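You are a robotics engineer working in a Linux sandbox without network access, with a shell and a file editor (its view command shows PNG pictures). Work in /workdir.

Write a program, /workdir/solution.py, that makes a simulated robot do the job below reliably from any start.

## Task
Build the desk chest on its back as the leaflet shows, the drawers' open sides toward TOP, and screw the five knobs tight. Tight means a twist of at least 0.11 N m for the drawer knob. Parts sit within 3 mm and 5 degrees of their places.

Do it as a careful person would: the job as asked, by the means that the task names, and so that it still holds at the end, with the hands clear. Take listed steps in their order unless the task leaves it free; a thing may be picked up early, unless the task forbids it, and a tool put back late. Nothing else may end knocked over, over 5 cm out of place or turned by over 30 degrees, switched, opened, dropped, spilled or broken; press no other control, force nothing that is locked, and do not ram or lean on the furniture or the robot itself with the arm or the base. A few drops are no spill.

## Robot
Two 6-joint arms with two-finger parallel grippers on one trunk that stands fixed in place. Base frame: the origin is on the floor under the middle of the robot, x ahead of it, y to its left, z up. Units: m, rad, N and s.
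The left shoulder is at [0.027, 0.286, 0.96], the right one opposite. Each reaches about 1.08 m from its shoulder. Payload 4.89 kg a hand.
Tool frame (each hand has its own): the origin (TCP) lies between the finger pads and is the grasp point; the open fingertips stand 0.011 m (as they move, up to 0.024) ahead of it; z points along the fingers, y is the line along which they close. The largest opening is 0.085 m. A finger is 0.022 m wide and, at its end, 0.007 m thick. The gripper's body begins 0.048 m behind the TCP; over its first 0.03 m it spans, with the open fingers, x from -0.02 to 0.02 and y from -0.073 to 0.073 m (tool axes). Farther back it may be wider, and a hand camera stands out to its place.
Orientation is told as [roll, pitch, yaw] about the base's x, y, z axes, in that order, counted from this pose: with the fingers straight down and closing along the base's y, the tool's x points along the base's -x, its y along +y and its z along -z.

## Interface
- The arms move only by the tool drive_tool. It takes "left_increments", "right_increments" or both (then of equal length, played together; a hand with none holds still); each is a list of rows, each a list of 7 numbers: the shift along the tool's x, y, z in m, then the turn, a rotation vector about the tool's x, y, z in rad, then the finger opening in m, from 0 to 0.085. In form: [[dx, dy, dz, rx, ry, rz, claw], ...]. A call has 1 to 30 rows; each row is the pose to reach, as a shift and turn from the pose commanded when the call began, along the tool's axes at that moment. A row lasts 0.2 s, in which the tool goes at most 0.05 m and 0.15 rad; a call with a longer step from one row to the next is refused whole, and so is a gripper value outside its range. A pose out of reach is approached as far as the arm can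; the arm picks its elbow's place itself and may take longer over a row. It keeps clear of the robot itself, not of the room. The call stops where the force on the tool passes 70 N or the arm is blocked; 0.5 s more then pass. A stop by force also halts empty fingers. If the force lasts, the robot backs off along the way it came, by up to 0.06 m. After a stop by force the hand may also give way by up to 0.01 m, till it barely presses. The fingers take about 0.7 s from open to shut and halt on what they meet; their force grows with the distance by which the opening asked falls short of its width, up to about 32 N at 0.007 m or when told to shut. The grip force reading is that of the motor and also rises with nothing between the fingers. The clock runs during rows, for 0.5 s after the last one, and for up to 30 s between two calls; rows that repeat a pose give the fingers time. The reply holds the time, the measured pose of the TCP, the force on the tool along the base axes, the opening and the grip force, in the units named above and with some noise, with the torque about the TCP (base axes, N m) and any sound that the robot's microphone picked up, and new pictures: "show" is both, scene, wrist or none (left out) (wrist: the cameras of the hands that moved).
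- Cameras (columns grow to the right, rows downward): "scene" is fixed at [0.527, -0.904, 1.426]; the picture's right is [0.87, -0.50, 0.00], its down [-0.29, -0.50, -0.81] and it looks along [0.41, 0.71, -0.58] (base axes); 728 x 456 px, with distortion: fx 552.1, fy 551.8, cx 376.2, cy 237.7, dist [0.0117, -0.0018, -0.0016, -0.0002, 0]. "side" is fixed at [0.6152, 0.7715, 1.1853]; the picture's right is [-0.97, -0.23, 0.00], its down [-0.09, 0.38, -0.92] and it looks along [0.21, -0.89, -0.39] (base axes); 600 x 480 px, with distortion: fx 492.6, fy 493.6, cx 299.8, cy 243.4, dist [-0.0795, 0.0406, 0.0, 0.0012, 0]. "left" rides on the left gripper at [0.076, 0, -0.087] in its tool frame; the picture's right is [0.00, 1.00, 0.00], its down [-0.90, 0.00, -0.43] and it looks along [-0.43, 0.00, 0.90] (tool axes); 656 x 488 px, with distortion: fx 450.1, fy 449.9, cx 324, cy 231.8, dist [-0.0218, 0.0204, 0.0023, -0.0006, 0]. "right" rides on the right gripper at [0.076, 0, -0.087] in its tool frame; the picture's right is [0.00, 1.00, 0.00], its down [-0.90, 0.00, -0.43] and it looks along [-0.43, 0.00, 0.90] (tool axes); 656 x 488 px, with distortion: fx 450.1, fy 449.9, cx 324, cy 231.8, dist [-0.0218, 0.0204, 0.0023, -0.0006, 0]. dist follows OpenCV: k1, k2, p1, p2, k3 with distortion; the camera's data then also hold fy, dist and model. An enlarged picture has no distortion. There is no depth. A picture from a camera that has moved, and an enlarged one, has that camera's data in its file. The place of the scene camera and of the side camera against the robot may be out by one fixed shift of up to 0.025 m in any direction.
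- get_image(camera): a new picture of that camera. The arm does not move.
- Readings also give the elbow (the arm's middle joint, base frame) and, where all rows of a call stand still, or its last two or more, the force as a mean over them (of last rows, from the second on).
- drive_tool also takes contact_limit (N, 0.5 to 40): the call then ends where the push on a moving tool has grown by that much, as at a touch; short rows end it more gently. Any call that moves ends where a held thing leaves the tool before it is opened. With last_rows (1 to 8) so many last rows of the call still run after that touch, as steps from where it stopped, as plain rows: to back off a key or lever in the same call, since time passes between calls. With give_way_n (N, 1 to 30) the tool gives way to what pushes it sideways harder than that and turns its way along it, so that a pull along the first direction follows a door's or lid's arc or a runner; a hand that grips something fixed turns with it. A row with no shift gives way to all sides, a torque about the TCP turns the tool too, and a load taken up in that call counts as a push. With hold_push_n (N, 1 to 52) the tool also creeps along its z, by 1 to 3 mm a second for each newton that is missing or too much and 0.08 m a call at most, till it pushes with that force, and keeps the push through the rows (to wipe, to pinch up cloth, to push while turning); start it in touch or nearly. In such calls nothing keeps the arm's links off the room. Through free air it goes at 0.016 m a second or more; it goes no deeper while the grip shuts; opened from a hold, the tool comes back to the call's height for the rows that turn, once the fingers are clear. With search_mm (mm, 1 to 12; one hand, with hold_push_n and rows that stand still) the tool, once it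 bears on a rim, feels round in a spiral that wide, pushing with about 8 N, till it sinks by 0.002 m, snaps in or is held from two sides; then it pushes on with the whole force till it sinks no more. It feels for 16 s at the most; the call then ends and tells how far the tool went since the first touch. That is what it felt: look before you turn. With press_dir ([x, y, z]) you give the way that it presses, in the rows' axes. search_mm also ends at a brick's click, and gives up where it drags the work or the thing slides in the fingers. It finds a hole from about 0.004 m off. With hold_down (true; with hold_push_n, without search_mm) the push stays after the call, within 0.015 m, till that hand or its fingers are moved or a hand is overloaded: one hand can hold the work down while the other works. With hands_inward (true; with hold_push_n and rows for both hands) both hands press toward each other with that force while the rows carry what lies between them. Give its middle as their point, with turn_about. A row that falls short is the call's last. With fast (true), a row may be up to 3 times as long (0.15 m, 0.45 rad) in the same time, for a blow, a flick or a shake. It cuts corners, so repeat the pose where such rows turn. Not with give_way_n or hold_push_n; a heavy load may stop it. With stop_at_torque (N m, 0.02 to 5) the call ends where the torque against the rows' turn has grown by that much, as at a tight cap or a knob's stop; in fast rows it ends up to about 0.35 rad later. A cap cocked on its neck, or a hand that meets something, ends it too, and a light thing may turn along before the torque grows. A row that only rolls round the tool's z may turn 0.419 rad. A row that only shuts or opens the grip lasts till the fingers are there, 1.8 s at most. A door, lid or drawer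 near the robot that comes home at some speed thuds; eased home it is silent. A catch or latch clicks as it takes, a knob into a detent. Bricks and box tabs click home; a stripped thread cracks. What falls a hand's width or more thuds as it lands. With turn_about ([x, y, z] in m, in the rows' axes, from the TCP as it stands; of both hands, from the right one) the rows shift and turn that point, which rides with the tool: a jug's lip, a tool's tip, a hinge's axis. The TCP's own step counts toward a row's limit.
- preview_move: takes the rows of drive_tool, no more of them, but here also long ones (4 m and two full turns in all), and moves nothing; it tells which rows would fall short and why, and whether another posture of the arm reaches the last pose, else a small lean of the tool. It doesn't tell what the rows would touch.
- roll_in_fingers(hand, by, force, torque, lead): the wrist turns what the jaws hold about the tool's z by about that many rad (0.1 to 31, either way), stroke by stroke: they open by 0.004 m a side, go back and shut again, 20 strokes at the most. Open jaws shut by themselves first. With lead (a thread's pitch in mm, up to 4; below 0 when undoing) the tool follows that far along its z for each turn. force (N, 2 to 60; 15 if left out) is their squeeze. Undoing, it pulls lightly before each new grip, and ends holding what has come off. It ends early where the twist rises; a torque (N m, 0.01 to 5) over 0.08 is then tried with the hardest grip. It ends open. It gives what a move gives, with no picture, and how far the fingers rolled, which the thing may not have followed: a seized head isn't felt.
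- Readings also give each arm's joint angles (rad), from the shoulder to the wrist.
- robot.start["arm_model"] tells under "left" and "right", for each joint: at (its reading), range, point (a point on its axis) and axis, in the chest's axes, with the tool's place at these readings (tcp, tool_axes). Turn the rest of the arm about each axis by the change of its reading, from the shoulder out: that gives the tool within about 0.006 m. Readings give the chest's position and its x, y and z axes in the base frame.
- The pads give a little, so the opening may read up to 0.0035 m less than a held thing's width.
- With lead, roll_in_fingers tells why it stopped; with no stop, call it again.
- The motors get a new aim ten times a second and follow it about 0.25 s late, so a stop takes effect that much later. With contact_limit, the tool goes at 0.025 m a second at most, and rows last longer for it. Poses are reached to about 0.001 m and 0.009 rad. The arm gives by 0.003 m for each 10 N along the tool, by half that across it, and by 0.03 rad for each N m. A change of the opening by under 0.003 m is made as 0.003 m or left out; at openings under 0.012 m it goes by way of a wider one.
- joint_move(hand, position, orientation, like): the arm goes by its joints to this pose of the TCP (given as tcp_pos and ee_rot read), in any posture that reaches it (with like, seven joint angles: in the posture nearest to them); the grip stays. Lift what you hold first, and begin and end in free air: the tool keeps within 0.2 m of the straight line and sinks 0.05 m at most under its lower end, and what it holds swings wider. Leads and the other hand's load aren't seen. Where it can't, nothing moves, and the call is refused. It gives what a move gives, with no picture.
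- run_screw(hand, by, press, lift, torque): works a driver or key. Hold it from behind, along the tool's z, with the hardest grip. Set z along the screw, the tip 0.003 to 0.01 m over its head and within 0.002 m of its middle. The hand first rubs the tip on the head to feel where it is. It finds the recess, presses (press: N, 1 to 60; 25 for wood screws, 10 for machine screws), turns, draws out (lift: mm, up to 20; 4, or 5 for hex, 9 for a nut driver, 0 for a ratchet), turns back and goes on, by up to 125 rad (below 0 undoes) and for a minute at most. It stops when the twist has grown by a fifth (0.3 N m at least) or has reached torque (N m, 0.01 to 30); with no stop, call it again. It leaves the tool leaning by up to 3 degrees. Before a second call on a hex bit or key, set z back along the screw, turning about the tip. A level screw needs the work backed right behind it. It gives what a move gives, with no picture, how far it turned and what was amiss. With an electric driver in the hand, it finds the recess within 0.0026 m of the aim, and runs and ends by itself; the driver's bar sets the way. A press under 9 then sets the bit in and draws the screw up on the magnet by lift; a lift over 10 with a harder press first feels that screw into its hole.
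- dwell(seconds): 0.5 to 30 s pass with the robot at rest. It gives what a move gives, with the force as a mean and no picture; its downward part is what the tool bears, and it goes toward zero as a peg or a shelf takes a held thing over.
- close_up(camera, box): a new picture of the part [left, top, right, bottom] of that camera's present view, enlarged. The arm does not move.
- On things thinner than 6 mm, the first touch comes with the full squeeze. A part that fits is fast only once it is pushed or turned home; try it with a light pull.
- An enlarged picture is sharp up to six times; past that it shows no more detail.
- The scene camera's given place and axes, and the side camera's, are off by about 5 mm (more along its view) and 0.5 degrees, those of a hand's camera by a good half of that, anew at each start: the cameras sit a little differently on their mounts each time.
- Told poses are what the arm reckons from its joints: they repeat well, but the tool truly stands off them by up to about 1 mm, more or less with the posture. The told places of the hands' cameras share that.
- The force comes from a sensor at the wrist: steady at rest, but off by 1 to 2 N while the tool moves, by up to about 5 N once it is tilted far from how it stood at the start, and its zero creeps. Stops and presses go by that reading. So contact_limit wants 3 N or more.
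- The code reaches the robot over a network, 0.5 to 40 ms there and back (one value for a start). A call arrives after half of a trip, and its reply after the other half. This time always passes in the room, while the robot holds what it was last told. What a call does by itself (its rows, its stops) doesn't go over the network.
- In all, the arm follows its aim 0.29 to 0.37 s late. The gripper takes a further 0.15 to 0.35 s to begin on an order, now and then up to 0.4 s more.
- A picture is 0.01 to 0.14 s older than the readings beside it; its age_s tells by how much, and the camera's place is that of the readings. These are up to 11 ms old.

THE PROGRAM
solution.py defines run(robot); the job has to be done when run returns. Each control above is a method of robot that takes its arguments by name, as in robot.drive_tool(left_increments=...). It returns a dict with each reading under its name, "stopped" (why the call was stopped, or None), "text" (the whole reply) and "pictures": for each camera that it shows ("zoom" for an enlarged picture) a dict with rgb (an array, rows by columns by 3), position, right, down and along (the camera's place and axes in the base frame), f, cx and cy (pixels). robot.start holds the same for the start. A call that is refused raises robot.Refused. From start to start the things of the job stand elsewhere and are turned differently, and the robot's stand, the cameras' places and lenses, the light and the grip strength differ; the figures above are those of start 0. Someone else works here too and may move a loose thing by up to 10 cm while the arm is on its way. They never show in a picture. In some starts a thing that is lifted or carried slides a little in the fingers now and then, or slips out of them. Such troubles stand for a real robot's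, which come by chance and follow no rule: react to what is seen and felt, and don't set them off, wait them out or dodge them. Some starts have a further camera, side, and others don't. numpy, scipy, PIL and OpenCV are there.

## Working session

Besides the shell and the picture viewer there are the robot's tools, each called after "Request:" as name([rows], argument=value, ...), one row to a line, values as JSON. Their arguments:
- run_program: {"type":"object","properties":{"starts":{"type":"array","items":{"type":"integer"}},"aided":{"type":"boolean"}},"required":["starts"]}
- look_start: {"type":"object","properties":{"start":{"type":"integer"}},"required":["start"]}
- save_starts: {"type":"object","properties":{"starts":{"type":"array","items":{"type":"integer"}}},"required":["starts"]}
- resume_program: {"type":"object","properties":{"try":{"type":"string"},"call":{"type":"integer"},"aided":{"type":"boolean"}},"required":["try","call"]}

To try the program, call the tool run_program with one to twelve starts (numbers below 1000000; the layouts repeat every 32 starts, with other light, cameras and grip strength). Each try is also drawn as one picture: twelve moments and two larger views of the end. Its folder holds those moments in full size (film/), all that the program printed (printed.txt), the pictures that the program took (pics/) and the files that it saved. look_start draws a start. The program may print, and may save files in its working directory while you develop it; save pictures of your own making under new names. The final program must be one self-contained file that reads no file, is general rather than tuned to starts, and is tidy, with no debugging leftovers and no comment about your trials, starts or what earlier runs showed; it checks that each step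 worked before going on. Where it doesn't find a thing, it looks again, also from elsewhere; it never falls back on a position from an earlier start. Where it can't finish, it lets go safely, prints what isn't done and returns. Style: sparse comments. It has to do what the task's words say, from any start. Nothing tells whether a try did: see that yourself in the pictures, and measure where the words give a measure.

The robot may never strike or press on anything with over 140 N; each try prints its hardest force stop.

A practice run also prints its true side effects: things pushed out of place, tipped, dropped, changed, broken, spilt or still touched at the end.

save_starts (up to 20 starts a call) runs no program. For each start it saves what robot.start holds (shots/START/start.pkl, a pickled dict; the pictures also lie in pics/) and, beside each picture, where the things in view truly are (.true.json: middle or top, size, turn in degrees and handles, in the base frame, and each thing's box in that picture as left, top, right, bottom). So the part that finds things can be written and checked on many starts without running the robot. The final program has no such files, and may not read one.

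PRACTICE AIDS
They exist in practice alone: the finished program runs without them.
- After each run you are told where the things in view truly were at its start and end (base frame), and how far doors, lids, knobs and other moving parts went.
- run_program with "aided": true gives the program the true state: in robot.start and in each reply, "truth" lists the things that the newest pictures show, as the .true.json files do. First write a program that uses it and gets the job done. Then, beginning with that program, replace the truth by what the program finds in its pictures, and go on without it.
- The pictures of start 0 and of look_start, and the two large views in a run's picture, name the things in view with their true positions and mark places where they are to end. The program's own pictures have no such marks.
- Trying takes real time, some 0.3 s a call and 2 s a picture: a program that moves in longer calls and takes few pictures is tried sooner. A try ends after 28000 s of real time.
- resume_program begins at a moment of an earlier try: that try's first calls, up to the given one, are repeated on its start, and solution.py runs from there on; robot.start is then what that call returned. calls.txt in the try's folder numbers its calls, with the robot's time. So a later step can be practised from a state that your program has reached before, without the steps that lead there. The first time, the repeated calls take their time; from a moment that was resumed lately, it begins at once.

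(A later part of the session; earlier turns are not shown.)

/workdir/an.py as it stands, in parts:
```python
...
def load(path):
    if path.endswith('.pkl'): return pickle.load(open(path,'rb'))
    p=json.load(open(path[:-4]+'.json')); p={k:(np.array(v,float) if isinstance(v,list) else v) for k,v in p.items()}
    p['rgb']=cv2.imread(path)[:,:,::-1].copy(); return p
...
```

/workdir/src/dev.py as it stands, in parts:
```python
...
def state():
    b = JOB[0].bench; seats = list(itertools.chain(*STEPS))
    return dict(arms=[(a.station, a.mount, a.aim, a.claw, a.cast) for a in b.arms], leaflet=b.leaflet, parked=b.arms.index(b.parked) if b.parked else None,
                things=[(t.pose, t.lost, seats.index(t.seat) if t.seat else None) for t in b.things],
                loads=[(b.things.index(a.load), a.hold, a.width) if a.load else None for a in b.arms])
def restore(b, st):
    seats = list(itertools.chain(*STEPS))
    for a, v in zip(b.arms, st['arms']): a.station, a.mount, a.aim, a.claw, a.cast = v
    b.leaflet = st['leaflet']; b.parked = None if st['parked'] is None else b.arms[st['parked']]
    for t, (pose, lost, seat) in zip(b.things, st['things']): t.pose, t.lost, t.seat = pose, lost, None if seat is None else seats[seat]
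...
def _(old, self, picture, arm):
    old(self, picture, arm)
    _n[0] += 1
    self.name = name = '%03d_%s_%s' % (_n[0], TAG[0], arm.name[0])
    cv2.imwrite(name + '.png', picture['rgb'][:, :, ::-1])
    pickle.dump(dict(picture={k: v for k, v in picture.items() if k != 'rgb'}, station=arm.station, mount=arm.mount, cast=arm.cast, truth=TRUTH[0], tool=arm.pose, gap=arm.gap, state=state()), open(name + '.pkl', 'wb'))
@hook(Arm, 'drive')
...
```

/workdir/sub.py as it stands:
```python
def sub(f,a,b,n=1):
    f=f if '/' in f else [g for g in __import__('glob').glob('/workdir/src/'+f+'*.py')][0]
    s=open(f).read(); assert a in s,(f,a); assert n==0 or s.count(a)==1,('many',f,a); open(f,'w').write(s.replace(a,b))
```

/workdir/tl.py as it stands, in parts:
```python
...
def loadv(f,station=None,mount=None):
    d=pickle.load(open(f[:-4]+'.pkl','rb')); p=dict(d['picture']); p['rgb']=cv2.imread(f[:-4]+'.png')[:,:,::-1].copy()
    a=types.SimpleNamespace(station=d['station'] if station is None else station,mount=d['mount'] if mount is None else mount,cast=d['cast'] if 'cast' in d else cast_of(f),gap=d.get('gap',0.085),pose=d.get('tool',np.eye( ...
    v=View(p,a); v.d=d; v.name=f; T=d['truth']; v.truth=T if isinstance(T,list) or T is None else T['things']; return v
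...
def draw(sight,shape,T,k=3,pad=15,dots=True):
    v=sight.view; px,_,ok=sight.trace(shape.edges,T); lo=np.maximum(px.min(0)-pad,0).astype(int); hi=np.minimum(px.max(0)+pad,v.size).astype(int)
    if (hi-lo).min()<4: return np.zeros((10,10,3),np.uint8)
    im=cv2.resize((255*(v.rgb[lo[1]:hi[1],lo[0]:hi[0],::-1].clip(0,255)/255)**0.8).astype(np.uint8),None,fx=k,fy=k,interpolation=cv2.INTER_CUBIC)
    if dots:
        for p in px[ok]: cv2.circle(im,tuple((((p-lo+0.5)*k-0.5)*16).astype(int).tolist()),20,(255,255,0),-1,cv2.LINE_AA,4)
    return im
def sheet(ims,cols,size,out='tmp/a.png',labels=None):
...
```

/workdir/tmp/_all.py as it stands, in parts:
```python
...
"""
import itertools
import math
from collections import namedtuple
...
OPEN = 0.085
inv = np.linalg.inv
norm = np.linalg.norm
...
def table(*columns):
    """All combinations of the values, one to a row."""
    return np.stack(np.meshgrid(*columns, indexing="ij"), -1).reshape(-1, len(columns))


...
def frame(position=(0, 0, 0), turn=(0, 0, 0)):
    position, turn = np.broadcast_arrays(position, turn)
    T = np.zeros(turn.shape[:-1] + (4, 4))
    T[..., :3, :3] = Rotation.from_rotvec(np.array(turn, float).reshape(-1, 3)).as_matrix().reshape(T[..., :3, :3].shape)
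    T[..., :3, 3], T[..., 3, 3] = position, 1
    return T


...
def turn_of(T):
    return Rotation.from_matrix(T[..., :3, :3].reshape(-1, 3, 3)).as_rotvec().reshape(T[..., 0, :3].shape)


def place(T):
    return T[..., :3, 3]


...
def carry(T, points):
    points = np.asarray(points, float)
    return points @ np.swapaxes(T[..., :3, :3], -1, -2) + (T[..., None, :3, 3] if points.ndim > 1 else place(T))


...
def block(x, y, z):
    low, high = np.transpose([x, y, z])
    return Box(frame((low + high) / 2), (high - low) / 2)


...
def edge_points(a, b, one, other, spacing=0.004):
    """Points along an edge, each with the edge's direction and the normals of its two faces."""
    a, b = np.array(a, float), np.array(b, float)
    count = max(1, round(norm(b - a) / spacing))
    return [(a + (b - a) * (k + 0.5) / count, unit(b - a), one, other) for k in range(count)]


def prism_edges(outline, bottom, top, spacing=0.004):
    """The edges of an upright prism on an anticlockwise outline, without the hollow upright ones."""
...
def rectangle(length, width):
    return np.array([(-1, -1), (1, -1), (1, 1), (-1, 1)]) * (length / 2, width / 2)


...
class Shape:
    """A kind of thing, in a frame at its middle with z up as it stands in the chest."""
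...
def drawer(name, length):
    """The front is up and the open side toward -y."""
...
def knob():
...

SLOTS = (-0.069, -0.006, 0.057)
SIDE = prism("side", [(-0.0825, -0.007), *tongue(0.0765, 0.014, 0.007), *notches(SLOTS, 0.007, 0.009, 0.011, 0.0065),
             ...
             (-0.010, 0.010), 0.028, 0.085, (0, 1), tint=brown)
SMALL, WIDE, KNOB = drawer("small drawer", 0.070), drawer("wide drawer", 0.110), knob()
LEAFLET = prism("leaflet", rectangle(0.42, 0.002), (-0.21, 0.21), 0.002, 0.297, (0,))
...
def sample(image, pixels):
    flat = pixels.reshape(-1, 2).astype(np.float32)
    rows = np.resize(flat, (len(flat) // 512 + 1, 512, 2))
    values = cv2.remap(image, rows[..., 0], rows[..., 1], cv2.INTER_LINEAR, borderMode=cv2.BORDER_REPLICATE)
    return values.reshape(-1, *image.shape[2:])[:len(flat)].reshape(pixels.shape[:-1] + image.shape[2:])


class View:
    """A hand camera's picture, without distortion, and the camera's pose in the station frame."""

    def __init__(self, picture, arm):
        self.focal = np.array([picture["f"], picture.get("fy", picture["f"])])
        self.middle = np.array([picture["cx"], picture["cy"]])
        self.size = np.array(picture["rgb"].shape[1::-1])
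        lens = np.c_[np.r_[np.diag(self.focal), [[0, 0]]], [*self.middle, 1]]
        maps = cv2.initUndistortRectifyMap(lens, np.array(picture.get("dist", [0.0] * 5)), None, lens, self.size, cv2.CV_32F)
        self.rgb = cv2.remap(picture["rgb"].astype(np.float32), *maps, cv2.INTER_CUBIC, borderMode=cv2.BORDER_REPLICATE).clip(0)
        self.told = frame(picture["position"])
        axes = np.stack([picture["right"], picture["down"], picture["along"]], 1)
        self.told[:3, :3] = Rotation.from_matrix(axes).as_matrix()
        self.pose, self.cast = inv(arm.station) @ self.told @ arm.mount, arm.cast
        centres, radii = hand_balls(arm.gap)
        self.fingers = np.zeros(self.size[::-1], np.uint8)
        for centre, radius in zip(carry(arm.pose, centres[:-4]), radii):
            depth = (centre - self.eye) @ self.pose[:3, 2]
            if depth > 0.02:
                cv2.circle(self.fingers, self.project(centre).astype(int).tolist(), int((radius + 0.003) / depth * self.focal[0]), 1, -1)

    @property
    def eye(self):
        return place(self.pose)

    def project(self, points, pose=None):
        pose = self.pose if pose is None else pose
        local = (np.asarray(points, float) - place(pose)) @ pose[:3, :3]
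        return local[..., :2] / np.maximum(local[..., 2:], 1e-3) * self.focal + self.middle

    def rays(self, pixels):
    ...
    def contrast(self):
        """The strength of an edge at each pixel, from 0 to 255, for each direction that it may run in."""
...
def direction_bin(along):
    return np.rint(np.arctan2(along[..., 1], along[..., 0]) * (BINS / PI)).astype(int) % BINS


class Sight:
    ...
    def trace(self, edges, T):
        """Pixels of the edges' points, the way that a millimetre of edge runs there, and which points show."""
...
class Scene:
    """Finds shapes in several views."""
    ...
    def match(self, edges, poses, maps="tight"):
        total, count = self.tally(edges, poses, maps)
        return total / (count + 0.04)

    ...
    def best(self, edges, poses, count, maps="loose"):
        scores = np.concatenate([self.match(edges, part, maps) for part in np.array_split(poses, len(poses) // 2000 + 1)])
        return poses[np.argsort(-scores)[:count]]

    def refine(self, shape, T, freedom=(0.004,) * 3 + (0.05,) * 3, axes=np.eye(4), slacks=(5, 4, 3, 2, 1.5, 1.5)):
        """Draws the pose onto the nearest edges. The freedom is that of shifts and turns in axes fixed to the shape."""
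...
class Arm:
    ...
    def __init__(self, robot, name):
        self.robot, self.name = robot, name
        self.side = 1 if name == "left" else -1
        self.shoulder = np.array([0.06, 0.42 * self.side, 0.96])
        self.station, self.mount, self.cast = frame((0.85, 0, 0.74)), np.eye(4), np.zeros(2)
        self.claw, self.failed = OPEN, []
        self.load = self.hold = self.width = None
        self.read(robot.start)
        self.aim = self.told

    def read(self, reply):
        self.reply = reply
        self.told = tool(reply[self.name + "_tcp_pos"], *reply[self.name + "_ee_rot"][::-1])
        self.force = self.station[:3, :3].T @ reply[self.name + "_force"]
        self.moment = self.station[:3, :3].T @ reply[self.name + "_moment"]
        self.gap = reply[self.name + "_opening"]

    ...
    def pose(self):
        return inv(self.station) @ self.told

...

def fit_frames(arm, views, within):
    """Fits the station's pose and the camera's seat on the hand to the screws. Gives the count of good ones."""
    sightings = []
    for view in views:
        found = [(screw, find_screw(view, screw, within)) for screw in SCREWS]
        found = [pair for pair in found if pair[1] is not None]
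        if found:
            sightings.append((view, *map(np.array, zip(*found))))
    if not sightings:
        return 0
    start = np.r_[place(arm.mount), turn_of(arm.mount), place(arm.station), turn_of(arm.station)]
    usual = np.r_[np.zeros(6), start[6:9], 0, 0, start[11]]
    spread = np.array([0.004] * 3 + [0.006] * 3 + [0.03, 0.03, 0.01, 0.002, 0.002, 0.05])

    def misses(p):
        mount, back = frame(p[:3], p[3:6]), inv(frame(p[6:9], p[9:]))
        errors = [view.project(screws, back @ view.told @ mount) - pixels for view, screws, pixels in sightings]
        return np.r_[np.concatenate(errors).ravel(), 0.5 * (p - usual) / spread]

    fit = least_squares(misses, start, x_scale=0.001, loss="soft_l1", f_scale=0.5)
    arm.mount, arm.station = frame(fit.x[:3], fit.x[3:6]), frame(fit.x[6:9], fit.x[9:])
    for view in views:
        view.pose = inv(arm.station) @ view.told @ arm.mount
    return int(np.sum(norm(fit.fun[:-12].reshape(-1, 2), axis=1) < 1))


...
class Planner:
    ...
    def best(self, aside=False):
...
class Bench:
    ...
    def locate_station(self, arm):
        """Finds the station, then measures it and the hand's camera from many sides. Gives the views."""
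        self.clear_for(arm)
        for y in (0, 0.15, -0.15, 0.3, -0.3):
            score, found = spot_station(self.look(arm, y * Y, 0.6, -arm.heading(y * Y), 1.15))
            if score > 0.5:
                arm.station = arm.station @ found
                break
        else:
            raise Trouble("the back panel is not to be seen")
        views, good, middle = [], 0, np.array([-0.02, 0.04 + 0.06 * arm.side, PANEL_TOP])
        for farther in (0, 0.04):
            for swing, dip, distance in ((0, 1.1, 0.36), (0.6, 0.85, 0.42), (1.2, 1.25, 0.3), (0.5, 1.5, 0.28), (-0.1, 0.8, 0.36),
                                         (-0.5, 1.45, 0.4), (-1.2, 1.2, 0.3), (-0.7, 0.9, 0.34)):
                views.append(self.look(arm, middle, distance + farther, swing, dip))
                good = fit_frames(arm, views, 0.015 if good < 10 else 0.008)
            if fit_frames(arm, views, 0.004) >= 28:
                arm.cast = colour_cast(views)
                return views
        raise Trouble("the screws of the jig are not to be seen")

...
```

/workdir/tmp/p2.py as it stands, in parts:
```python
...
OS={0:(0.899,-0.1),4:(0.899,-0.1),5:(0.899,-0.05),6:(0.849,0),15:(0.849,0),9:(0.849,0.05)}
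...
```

View /workdir/tmp/a.png

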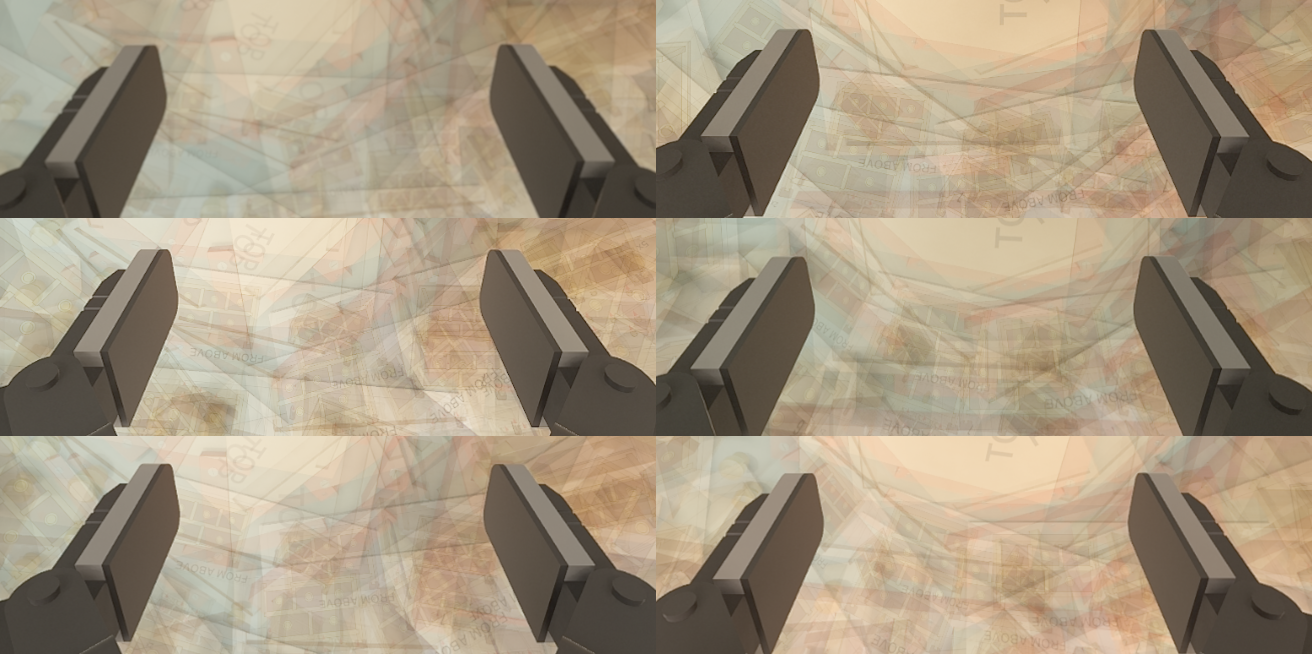

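```bash
cd /workdir && cat > tmp/m2.py <<'E'
exec(open('/workdir/tmp/p2.py').read().split("if __name__")[0])
import copy
TIP=0.011
pads=[]
for s in (-1,1):
    E=np.array(prism_edges(rectangle(0.022,0.0075)+(0,s*(0.0425+0.00375)),TIP-0.0375,TIP,0.0015)); pads.append(E)
E=np.concatenate(pads); 
PADS=Shape('pads',block((-0.011,0.011),(-0.05,0.05),(-0.02,0.01)),E[(E[:,0,2]>TIP-0.03)])
ims=[];res=[]
for run in sorted(glob.glob('runs/023_*')+glob.glob('runs/026_*')+['runs/028_start1']):
  for side in 'lr':
    fs=sorted(glob.glob(f'/workdir/{run}/*_cal_{side}.png'))[1:9]
    if len(fs)<8: continue
    last=pickle.load(open(fs[-1][:-4]+'.pkl','rb'))
    vs=[loadv(f,last['station'],last['mount']) for f in fs]
    v=copy.copy(vs[-1]); v.rgb=np.mean([x.rgb for x in vs],0); v.fingers=0*v.fingers
    if 'tool' not in last: 
        T0=v.pose@inv(last['mount'])@inv(np.array([[0,-0.9028,-0.43,0.0765],[1,0,0,0],[0,-0.43,0.9028,-0.0865],[0,0,0,1]]))
    else: T0=last['tool']
    sc=Scene([v],[])
    T,=sc.best(PADS.edges,T0@frame(table(*[np.arange(-4,5)*0.0012]*3)),1)
    T=sc.refine(PADS,T,(0.003,)*3+(0.005,)*3,slacks=(4,3,2,1.5,1.5))
    D=inv(T0)@T; res.append(np.r_[place(D),turn_of(D)]*1000); print(run[5:],side,'tool' in last,res[-1].round(1),'%.2f'%sc.match(PADS.edges,T))
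    if len(ims)<4: ims.append(draw(sc.sights[0],PADS,T,2))
print(np.mean(res,0),np.std(res,0))
sheet(ims,1,(1100,260))
E
python3 tmp/m2.py | tail -32
```

```text
023_start7 r True [ 0.  -1.1 -0.3  1.1  0.  -0.7] 0.48
023_start8 l True [ 0.3 -0.2 -0.3  1.1  0.1 -0.9] 0.52
023_start8 r True [ 0.6 -1.  -0.8 -1.3  0.   1. ] 0.53
023_start9 l True [ 0.3 -0.2  0.3  0.4  0.1 -0.4] 0.56
023_start9 r True [ 0.1 -0.9 -1.4 -0.6 -0.   0.5] 0.54
026_start33 l True [ 0.8  0.4 -0.2  0.6  0.1 -0.5] 0.50
026_start33 r True [-0.1  1.3 -1.3  0.  -0.2  0.3] 0.44
026_start34 l True [ 1.2 -0.7  0.3  1.2  0.  -1. ] 0.56
026_start34 r True [ 1.4 -0.7 -0.  -1.3  0.   1. ] 0.56
026_start35 l True [-0.4  1.2  0.3  1.2  0.  -1.2] 0.54
026_start35 r True [-0.6  0.9  0.   0.8  0.  -0.8] 0.54
026_start37 l True [-0.3  1.1 -0.2  1.1 -0.2 -0.8] 0.46
026_start37 r True [ 0.3  1.3 -0.8 -0.2  0.   0. ] 0.56
026_start38 l True [-1.1  1.2 -0.9  0.3 -0.1 -0.5] 0.41
026_start38 r True [-1.1  0.8 -0.1  0.3  0.  -0.3] 0.55
026_start39 l True [ 0.2  0.5 -0.2  0.9  0.  -0.7] 0.56
026_start39 r True [ 0.2  0.5 -0.4 -1.4 -0.1  1.1] 0.55
026_start41 l True [ 0.2 -0.1 -1.7  0.3 -0.1  0.4] 0.43
026_start41 r True [-0.3  1.2 -2.7 -0.3 -0.1 -0.4] 0.43
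026_start42 l True [ 0.3 -0.4  0.7  0.6  0.1 -0.4] 0.52
026_start42 r True [-0.8 -0.7  0.3 -0.6  0.   0.4] 0.55
026_start43 l True [-1.  -1.4 -1.9 -0.   0.  -0.1] 0.41
026_start43 r True [-0.6 -1.1 -0.9 -1.4 -0.   1.3] 0.55
026_start45 l True [ 1.5 -0.7 -0.2  0.3 -0.  -0.5] 0.55
026_start45 r True [ 1.  -0.8 -0.8 -0.4  0.   0.2] 0.58
026_start46 l True [ 1.  -0.4 -0.6 -0.4  0.   0.6] 0.51
026_start46 r True [ 0.2  0.1 -2.1 -0.6  0.  -0.1] 0.43
026_start47 l True [ 0.2  0.3  0.3 -0.7  0.   0.4] 0.56
026_start47 r True [-1.1  0.3 -0.6  1.2  0.1 -1. ] 0.48
028_start1 l True [ 0.9 -1.4 -0.1  1.8  0.1 -1.4] 0.49
028_start1 r True [ 1.2 -1.6 -0.2 -0.1  0.  -0.1] 0.58
[ 0.1234 -0.2592 -0.6522  0.0715 -0.0026 -0.0865] [0.8617 0.8954 0.9117 0.8153 0.0736 0.6887]
```

View /workdir/tmp/a.png

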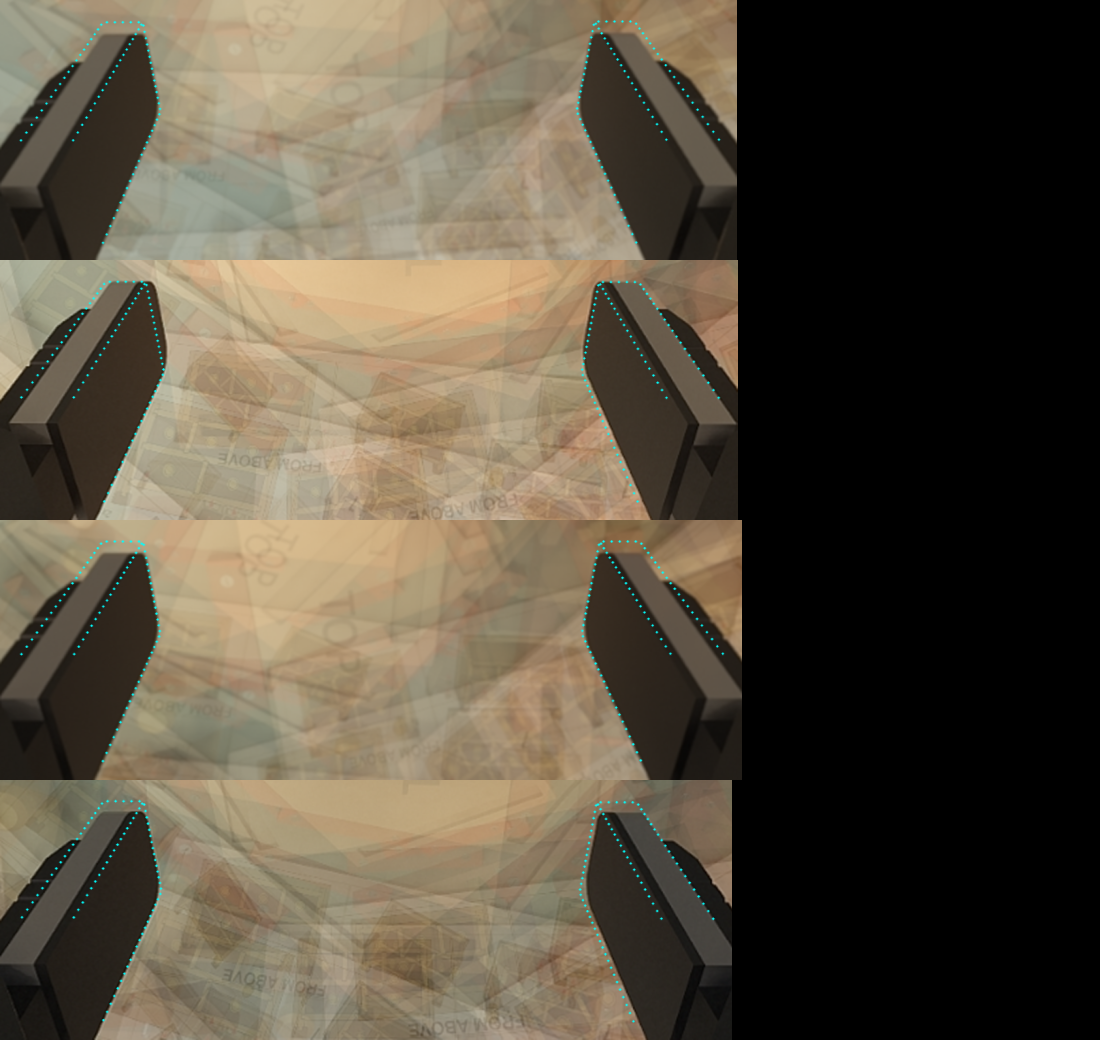

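```bash
cd /workdir && cat > tmp/m3.py <<'E'
exec(open('/workdir/tmp/p2.py').read().split("if __name__")[0])
import copy
from scipy.optimize import minimize
def pads(near,far,outer,tip,g=0.0425):
    E=[]
    for s in (-1,1):
        path=[(near,s*outer,tip-0.007),(near,s*outer,tip),(near,s*(g+0.0015),tip)],[(near-0.001,s*g,tip),(far+0.002,s*g,tip)],[(far,s*g,tip-0.002),(far,s*g,tip-0.03)]
        for p in path:
            for a,b in zip(p,p[1:]): E+=edge_points(a,b,X,X,0.001)
    return Shape('pads',block((-0.011,0.011),(-0.05,0.05),(-0.02,0.01)),E)
cases=[]
for run in sorted(glob.glob('runs/023_*')+glob.glob('runs/026_*')+['runs/028_start1']):
  for side in 'lr':
    fs=sorted(glob.glob(f'/workdir/{run}/*_cal_{side}.png'))[1:9]
    last=pickle.load(open(fs[-1][:-4]+'.pkl','rb'))
    vs=[loadv(f,last['station'],last['mount']) for f in fs]
    v=copy.copy(vs[-1]); v.rgb=np.mean([x.rgb for x in vs],0); v.fingers=0*v.fingers
    cam=[inv(x.d['station']@x.d['tool'])@x.told for x in vs]; cam=frame(np.median([place(c) for c in cam],0),np.median([turn_of(c) for c in cam],0))
    T0=v.pose@inv(last['mount'])@inv(cam); sc=Scene([v],[]); sc.sights[0].tight; sc.sights[0].loose
    cases.append((run,side,sc,T0,place(last['station'])-(*OS[int(run.split('start')[1])%32],0.74)))
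def fit(P,sc,T0):
    T,=sc.best(P.edges[::2],T0@frame(table(*[np.arange(-3,4)*0.0012]*3)),1)
    return sc.refine(P,T,(0.003,)*3+(0,0,0),slacks=(4,3,2,1.5))
def sharp(P,sc,T):
    s=sc.sights[0]; px,al,seen=s.trace(P.edges,T); px=px.copy(); px[:,1]+=direction_bin(al)*s.view.size[1]
    return sample(s.view.contrast.reshape(-1,s.view.size[0]),px)[seen].mean()/255
def cost(p):
    P=pads(*np.r_[p,11]/1000); return -np.mean([sharp(P,c[2],fit(P,c[2],c[3])) for c in cases[::6]])
if len(sys.argv)>1:
    r=minimize(cost,[10.5,-11,50.5],method='Nelder-Mead',options=dict(initial_simplex=[[10.5,-11,50.5],[9.5,-11,50.5],[10.5,-10,50.5],[10.5,-11,49.8]],maxfev=60)); print(r.x,r.fun); p=r.x
P=pads(*np.r_[p,11]/1000); res=[];ims=[]
for run,side,sc,T0,e in cases:
    T=fit(P,sc,T0); res.append(np.r_[place(inv(T0)@T),e]*1000); 
    if len(ims)<4: ims.append(draw(sc.sights[0],P,T,2))
res=np.array(res); print(res.mean(0),res.std(0)); print(np.corrcoef(res.T).round(2)); print('left-right',[np.corrcoef(res[::2,k],res[1::2,k])[0,1].round(2) for k in range(6)])
sheet(ims,1,(1100,220))
E
python3 tmp/m3.py 1
```

```text
[10.0179 -9.3776 50.6934] -0.8836206896551724
[-0.9744 -0.2154 -0.2978  0.5937 -0.1511 -0.1804] [0.6875 0.6868 0.4656 0.826  1.0185 0.734 ]
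[[ 1.   -0.2  -0.05 -0.79 -0.16 -0.  ]
 [-0.2   1.    0.01 -0.07  0.74 -0.19]
 [-0.05  0.01  1.    0.08 -0.03 -0.77]
 [-0.79 -0.07  0.08  1.   -0.04  0.08]
 [-0.16  0.74 -0.03 -0.04  1.   -0.05]
 [-0.   -0.19 -0.77  0.08 -0.05  1.  ]]
left-right [np.float64(0.78), np.float64(0.76), np.float64(0.59), np.float64(0.72), np.float64(0.53), np.float64(0.35)]
```

View /workdir/tmp/a.png

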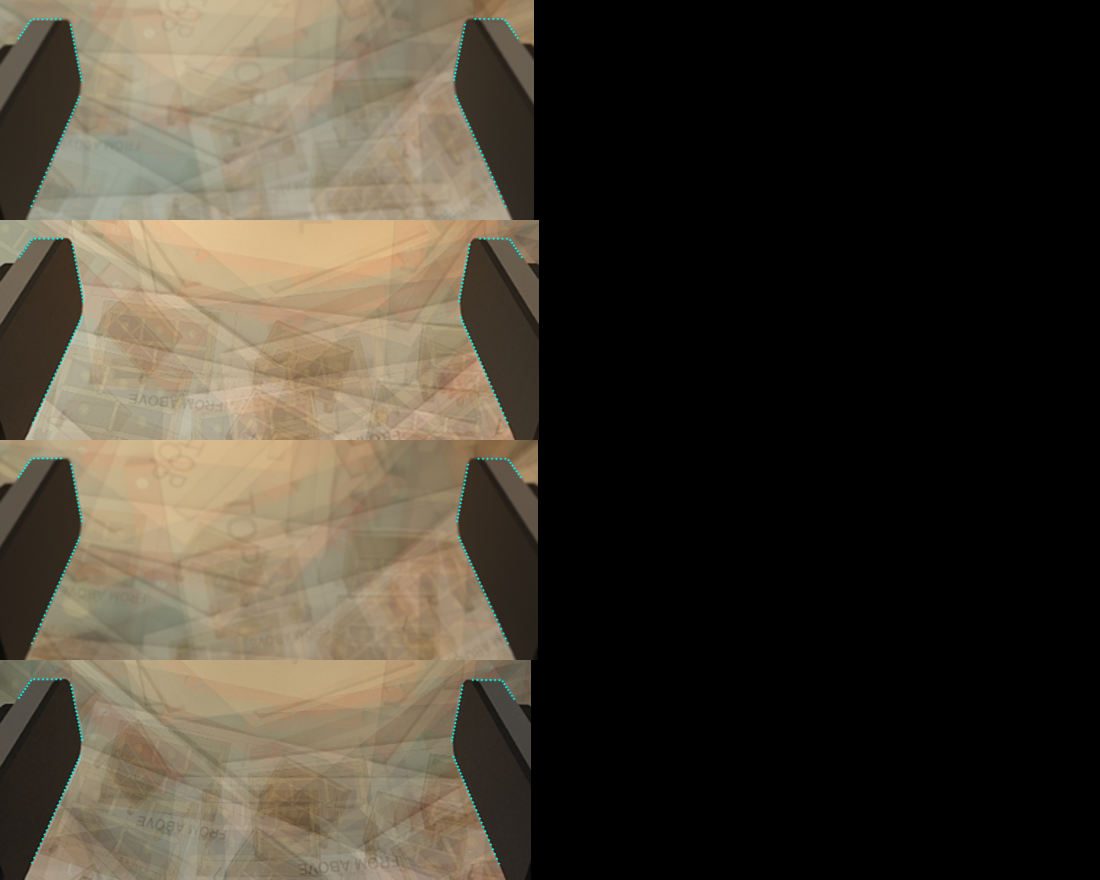

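```bash
cd /workdir && python3 - <<'E'
from sub import sub
sub('a_','import itertools\n','import copy\nimport itertools\n')
sub('b_','''SLOTS = (''','''def pads():
    """The outline of the open pads as the hand's camera sees it, in the tool frame."""
    x, inner, outer, tip = 0.0097, OPEN / 2, 0.0507, 0.0106
    lines = np.array([((x, outer, tip - 0.007), (x, outer, tip)), ((x, outer, tip), (x, inner + 0.0015, tip)),
                      ((x - 0.001, inner, tip), (0.002 - x, inner, tip)), ((-x, inner, tip - 0.002), (-x, inner, tip - 0.03))])
    edges = [point for a, b in np.r_[lines, lines * (1, -1, 1)] for point in edge_points(a, b, X, X, 0.001)]
    return Shape("pads", block((-x, x), (-outer, outer), (tip - 0.03, tip)), edges)


SLOTS = (''')
sub('b_','SMALL, WIDE, KNOB = drawer("small drawer", 0.070), drawer("wide drawer", 0.110), knob()','SMALL, WIDE, KNOB, PADS = drawer("small drawer", 0.070), drawer("wide drawer", 0.110), knob(), pads()')
sub('c_','''class View:
    """A hand camera's picture, without distortion, and the camera's pose in the station frame."""
''','''def told_pose(picture):
    axes = np.stack([picture["right"], picture["down"], picture["along"]], 1)
    return frame(picture["position"], Rotation.from_matrix(axes).as_rotvec())


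class View:
    """A hand camera's picture, without distortion, and the poses of camera and tool in the station frame."""
''')
sub('c_','''        self.told = frame(picture["position"])
        axes = np.stack([picture["right"], picture["down"], picture["along"]], 1)
        self.told[:3, :3] = Rotation.from_matrix(axes).as_matrix()
        self.pose, self.cast = inv(arm.station) @ self.told @ arm.mount, arm.cast
''','''        self.told, self.cast = told_pose(picture), arm.cast
        self.locate(arm)
''')
sub('c_','carry(arm.pose, centres[:-4])','carry(self.tool, centres[:-4])')
sub('c_','''    @property
    def eye(self):''','''    def locate(self, arm):
        self.pose = inv(arm.station) @ self.told @ arm.mount
        self.tool = inv(arm.station) @ self.told @ inv(arm.camera)

    @property
    def eye(self):''')
sub('d_','''        self.aim = self.told

    def read''','''        self.aim, self.camera = self.told, inv(self.told) @ told_pose(robot.start["pictures"][name])

    def read''')
sub('e_','''def fit_frames(arm, views, within):
    """Fits the station's pose and the camera's seat on the hand to the screws. Gives the count of good ones."""
''','''def find_tcp(views):
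    """Where the TCP is in the camera's frame, as the open pads show it in the mean of the pictures."""
    view = copy.copy(views[-1])
    view.rgb, view.fingers = np.mean([view.rgb for view in views], 0), 0 * view.fingers
    scene = Scene([view], [])
    T, = scene.best(PADS.edges[::2], view.tool @ frame(table(*[np.arange(-4, 5) * 0.0012] * 3)), 1)
    return place(inv(view.pose) @ scene.refine(PADS, T, (0.003,) * 3 + (0,) * 3, slacks=(4, 3, 2, 1.5)))


def fit_frames(arm, views, within, tcp=None):
    """Fits the station's pose and the camera's seat on the hand to the screws. Gives the count of good ones."""
''')
sub('e_','''        return np.r_[np.concatenate(errors).ravel(), 0.5 * (p - usual) / spread]
''','''        off_pads = np.zeros(3) if tcp is None else carry(arm.camera @ mount, tcp) / 0.00005
        return np.r_[np.concatenate(errors).ravel(), off_pads, 0.5 * (p - usual) / spread]
''')
sub('e_','''        view.pose = inv(arm.station) @ view.told @ arm.mount
    return int(np.sum(norm(fit.fun[:-12].reshape(-1, 2), axis=1) < 1))''','''        view.locate(arm)
    return int(np.sum(norm(fit.fun[:-15].reshape(-1, 2), axis=1) < 1.5))''')
sub('g_','fit_frames(arm, views, 0.004) >= 28','fit_frames(arm, views, 0.004, find_tcp(views)) >= 28')
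sub('dev','mount=arm.mount, cast','mount=arm.mount, camera=arm.camera, cast')
sub('dev','(a.station, a.mount, a.aim, a.claw, a.cast) for','(a.station, a.mount, a.aim, a.claw, a.cast, a.camera) for')
sub('dev','a.station, a.mount, a.aim, a.claw, a.cast = v','a.station, a.mount, a.aim, a.claw, a.cast, a.camera = v')
sub('./tl.py',"gap=d.get('gap',0.085),","camera=d['camera'] if 'camera' in d else inv(d['station']@d['tool'])@told_pose(p),gap=d.get('gap',0.085),")
E
cat > tmp/m4.py <<'E'
exec(open('/workdir/tmp/p2.py').read().split("if __name__")[0])
res=[]
for run in sorted(glob.glob('runs/023_*')+glob.glob('runs/026_*')+['runs/028_start1']):
  for side in 'lr':
    fs=sorted(glob.glob(f'/workdir/{run}/*_cal_{side}.png'))[1:9]
    last=pickle.load(open(fs[-1][:-4]+'.pkl','rb'))
    vs=[loadv(f,last['station'],last['mount']) for f in fs]
    cam=[inv(x.d['station']@x.d['tool'])@x.told for x in vs]; cam=frame(np.median([place(c) for c in cam],0),np.median([turn_of(c) for c in cam],0))
    a=types.SimpleNamespace(station=last['station'],mount=last['mount'],camera=cam)
    O=(*OS[int(run.split('start')[1])%32],0.74)
    g0=fit_frames(a,vs,0.004); e0=np.r_[place(a.station)-O,turn_of(a.station)]
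    g1=fit_frames(a,vs,0.004,find_tcp(vs)); e1=np.r_[place(a.station)-O,turn_of(a.station)]
    res.append(np.r_[e0*1000,g0,e1*1000,g1])
res=np.array(res); print(res.mean(0).round(2).reshape(2,7)); print(res.std(0).round(2).reshape(2,7)); print(res.min(0).round(1).reshape(2,7)); print(res.max(0).round(1).reshape(2,7))
E
python3 tmp/m4.py; sed -n 1,200p v1/src/e_drawers.py
```

```text
[[ 0.56 -0.16 -0.18  0.1   0.53 -0.49 57.11]
 [ 0.51 -0.17  0.21 -0.69 -0.67 -0.73 57.07]]
[[0.83 1.02 0.68 0.96 0.78 1.81 4.86]
 [0.82 1.04 0.56 2.08 1.62 2.81 4.79]]
[[-1.  -2.1 -1.7 -2.2 -0.9 -4.7 47. ]
 [-0.9 -2.1 -1.1 -6.2 -4.9 -6.5 47. ]]
[[ 2.1  2.2  1.1  1.7  2.6  3.7 68. ]
 [ 1.9  2.3  1.3  3.2  2.3  6.3 68. ]]


# ---------------------------------------------------------------- the drawers

CELLS = [Drawer(length, upright((x, y, RIM), -PI / 2)) for length, x, y in (
    (WIDE, 0.026, 0.061), (WIDE, 0.026, -0.061), (SMALL, -0.037, 0.081), (SMALL, -0.037, 0), (SMALL, -0.037, -0.081))]
BITE = 0.016  # how far the fingertips reach down a drawer's sides
Hold = namedtuple("Hold", "cost pose width opening")


def lowest_corner(pitch, gap):
    """Where the lowest corner of the pads lies from the TCP of a tool that is pitched so."""
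    return carry(tool((0, 0, 0), 0, pitch), (-0.011 * np.sign(pitch), 0, fingertip(gap)))


def body_holds(length):
    spans = [(0, DRAWER_DEPTH, 0.074), (PI, DRAWER_DEPTH, 0.074)]
    if length == SMALL:
        spans += [(PI / 2, SMALL, OPEN), (-PI / 2, SMALL, OPEN)]
    for (yaw, width, opening), pitch in itertools.product(spans, np.arange(-6, 10) / 10):
        corner = lowest_corner(pitch, width)
        for offset in (0, 0.02, -0.02) if length == WIDE else (0,):
            pose = upright((0, 0, 0), yaw) @ tool((offset - corner[0] * abs(pitch), 0, -BITE - corner[2]), 0, pitch)
            yield Hold(pitch ** 2 + 15 * abs(offset) + 0.2 * (width == SMALL), pose, width, opening)


def stud_holds():
    for yaw, pitch in itertools.product(np.arange(0, 2 * PI, PI / 18), np.arange(4, 12) / 10):
        for signed in (pitch, -pitch):
            ahead = -np.sign(signed) * 0.0025 * (1 / math.tan(pitch) - math.tan(pitch))
            pose = tool((-ahead, 0, 0.001) - lowest_corner(signed, 0.006), 0, signed)
            yield Hold(2 + pitch ** 2 + 0.2 * (signed < 0), upright((0, 0, 0), yaw) @ pose, 0.006, 0.024)


def strain(arm, T, gap, boxes, lift=True):
    """What it costs the arm to work at T for want of reach and room; None if it cannot."""
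    poses = [T, shifted(T, z=CRUISE - T[2, 3])] if lift else [T]
    if not arm.reaches(*poses):
        return None
    room = arm.room(T, gap, boxes)
    if room < 0.002:
        return None
    return 0.004 / min(arm.posture(pose)[0] for pose in poses) + 0.002 / room


class Drawers:
    def __init__(self, bench):
        self.bench = bench

    def ways_in(self, length):
        """Every arm, hold and free cell with which a drawer of that length can be put in, and the cost."""
        boxes, ways = self.bench.boxes(), []
        free = [cell for cell in CELLS if cell.length == length and not self.bench.is_filled(cell)]
        for (rank, cell), arm, hold in itertools.product(enumerate(free), self.bench.arms, body_holds(length)):
            cost = strain(arm, shifted(cell.pose @ hold.pose, z=BITE + 0.012), hold.width + 0.008, boxes)
            if cost is not None:
                ways.append((cost + hold.cost + 0.3 * rank, arm, hold, cell))
        return sorted(ways, key=lambda way: way[0])

    def best_way_in(self, drawer, ways, boxes):
        best = None
        for cost, arm, hold, cell in ways:
            if best and cost > best[0]:
                break
            extra = strain(arm, drawer.pose @ hold.pose, hold.opening, boxes)
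            if extra is not None and (not best or cost + extra < best[0]):
                best = cost + extra, arm, hold, cell
        return best

    def best_detour(self, drawer, ways, boxes):
        """An arm, a hold and a free spot on the bench from which the drawer can go in."""
        takes = [(cost + hold.cost, arm, hold) for arm in self.bench.arms for hold in (*body_holds(drawer.length), *stud_holds())
                 if (cost := strain(arm, drawer.pose @ hold.pose, hold.opening, boxes)) is not None]
        spots = []
        for x, y in itertools.product(np.arange(-0.19, 0.03, 0.03), np.arange(-0.5, 0.12, 0.04)):
            room = clearance(np.array([(x, y, z, 0) for z in (0.02, 0.08)]), boxes)
            if room > drawer.length / 2 + 0.03:
                spots.append((0.02 / (room - drawer.length / 2) + 0.5 * norm((x, y) - drawer.pose[:2, 3]), x, y))
        places = []
        for (cost, x, y), yaw in itertools.product(sorted(spots)[:25], np.arange(0, 2 * PI, PI / 4)):
            place = Drawer(drawer.length, upright((x, y, DRAWER_TOP), yaw))
            way = self.best_way_in(place, ways[:40], boxes)
            if way:
                places.append((cost + way[0], place))
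        for _, arm, hold in sorted(takes, key=lambda take: take[0])[:30]:
            for _, place in sorted(places, key=lambda pair: pair[0]):
                cost = strain(arm, place.pose @ hold.pose, hold.opening, boxes)
                if cost is not None and cost < 0.4:
                    return arm, hold, place
        return None

    def study(self, drawer):
        """The drawer from close by, its open side toward its -y; None if it is no longer there."""
        bench, views, votes = self.bench, [], 0
        arm = bench.nearer(drawer.pose[:3, 3])
        boxes = bench.boxes(drawer)
        ahead = arm.heading(drawer.pose[:3, 3])
        across = ahead + wrap(2 * (turn_of(drawer.pose)[2] + PI / 2 - ahead)) / 2
        first = np.clip(across - ahead, -0.9, 0.9)
        for swing, dip in ((first, 0.9), (first - math.copysign(1.0, first), 1.1), (first, 0.7), (1.2, 0.8), (-1.2, 0.8)):
            views.append(arm.look_at(shifted(drawer.pose, z=-0.01)[:3, 3], 0.26, ahead + swing, dip))
            if len(views) < 2:
                continue
            found = [new for new in find_drawers(views[-2:], drawer.pose[:3, 3], 0.09)
                     if new.length == drawer.length and norm(new.pose[:3, 3] - drawer.pose[:3, 3]) < 0.02]
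            if not found:
                return None
            votes = sum(open_side_votes(view, found[0], boxes) for view in views + bench.views_of(drawer))
            if abs(votes) >= 2:
                return Drawer(drawer.length, found[0].pose @ upright((0, 0, 0), 0 if votes > 0 else PI))
        raise Trouble("the open side of a drawer is not to be seen")

    def take(self, arm, drawer, hold):
        """Grips the drawer after a last look; gives the tool's pose in the drawer's frame."""
        self.bench.clear_for(arm)
        arm.travel(shifted(drawer.pose @ hold.pose, z=0.04), claw=hold.opening, hold=2)
        pose, share = fit_outline([arm.look()], drawer_edges(drawer.length), drawer.pose, (0.004, 0.004, 0, 0, 0, 0.06))
        self.bench.note('take', share, pose, drawer.pose)
        if share < 0.4:
            raise Trouble("the drawer is no longer where it was")
        if hold.width < DRAWER_DEPTH:
            arm.move(shifted(pose @ hold.pose, z=0.012))
            arm.rest()
            arm.move(shifted(pose @ hold.pose, z=-0.006), step=0.002, contact_limit=4)
            pose[2, 3] += np.clip(arm.pose[2, 3] + 0.0016 - (pose @ hold.pose)[2, 3], -0.003, 0.003)
            arm.move(shifted(pose @ hold.pose, z=0.003))
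        taken = inv(pose) @ close_on(arm, pose @ hold.pose, hold.opening, hold.width)
        arm.move(shifted(arm.goal, z=0.02), step=0.005)
        return aligned(taken, hold.pose)

    def move_aside(self, drawer, arm, hold, place):
        held = self.take(arm, drawer, hold)
        down = place.pose @ held
        arm.travel(shifted(down, z=0.03))
        self.bench.held_note(arm, drawer, held)
        arm.move(shifted(down, z=-0.006), step=0.004, contact_limit=4)
        arm.move(shifted(down, z=arm.pose[2, 3] - down[2, 3]))
        arm.grip(hold.opening)
        arm.move(shifted(arm.goal, z=0.04))

    def put_in(self, drawer, arm, hold, cell):
        held = self.take(arm, drawer, hold)
        seat = cell.pose @ held
        arm.travel(shifted(seat, z=DRAWER_TOP + 0.015))
        self.bench.held_note(arm, drawer, held)
        for x, y in NUDGES:
            if enter(arm, shifted(seat, x, y), DRAWER_TOP, drawer.length / 2):
                break
        else:
            raise Trouble("a drawer does not go in")
        left = slide(arm, shifted(seat, x, y, BITE + 0.003), 0)
        arm.grip(hold.width + 0.008)
        arm.move(shifted(arm.goal, z=0.04))
        self.bench.filled.append(cell)
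        self.bench.drawer_done(arm, cell, (x, y), left)

    def fit_next(self):
        bench = self.bench
        ways = {length: self.ways_in(length) for length in {drawer.length for drawer in bench.drawers}}
        order = sorted(bench.drawers, key=lambda drawer: norm(drawer.pose[:2, 3] - bench.right.base[:2]))
        for rough in order:
            drawer = self.study(rough)
            if drawer is None:
                raise Trouble("a drawer is no longer where it was")
            boxes = bench.boxes(rough)
            way = self.best_way_in(drawer, ways[drawer.length], boxes)
            bench.note('way', drawer, way)
            if way and way[0] < 2.5:
                self.put_in(drawer, *way[1:])
                bench.drawers = [other for other in bench.drawers if other is not rough]
                return
            detour = self.best_detour(drawer, ways[drawer.length], boxes)
            bench.note('detour', detour)
            if detour:
                self.move_aside(drawer, *detour)
                bench.drawers = [detour[2] if other is rough else other for other in bench.drawers]
                return
        raise Trouble("no drawer can be taken")
```

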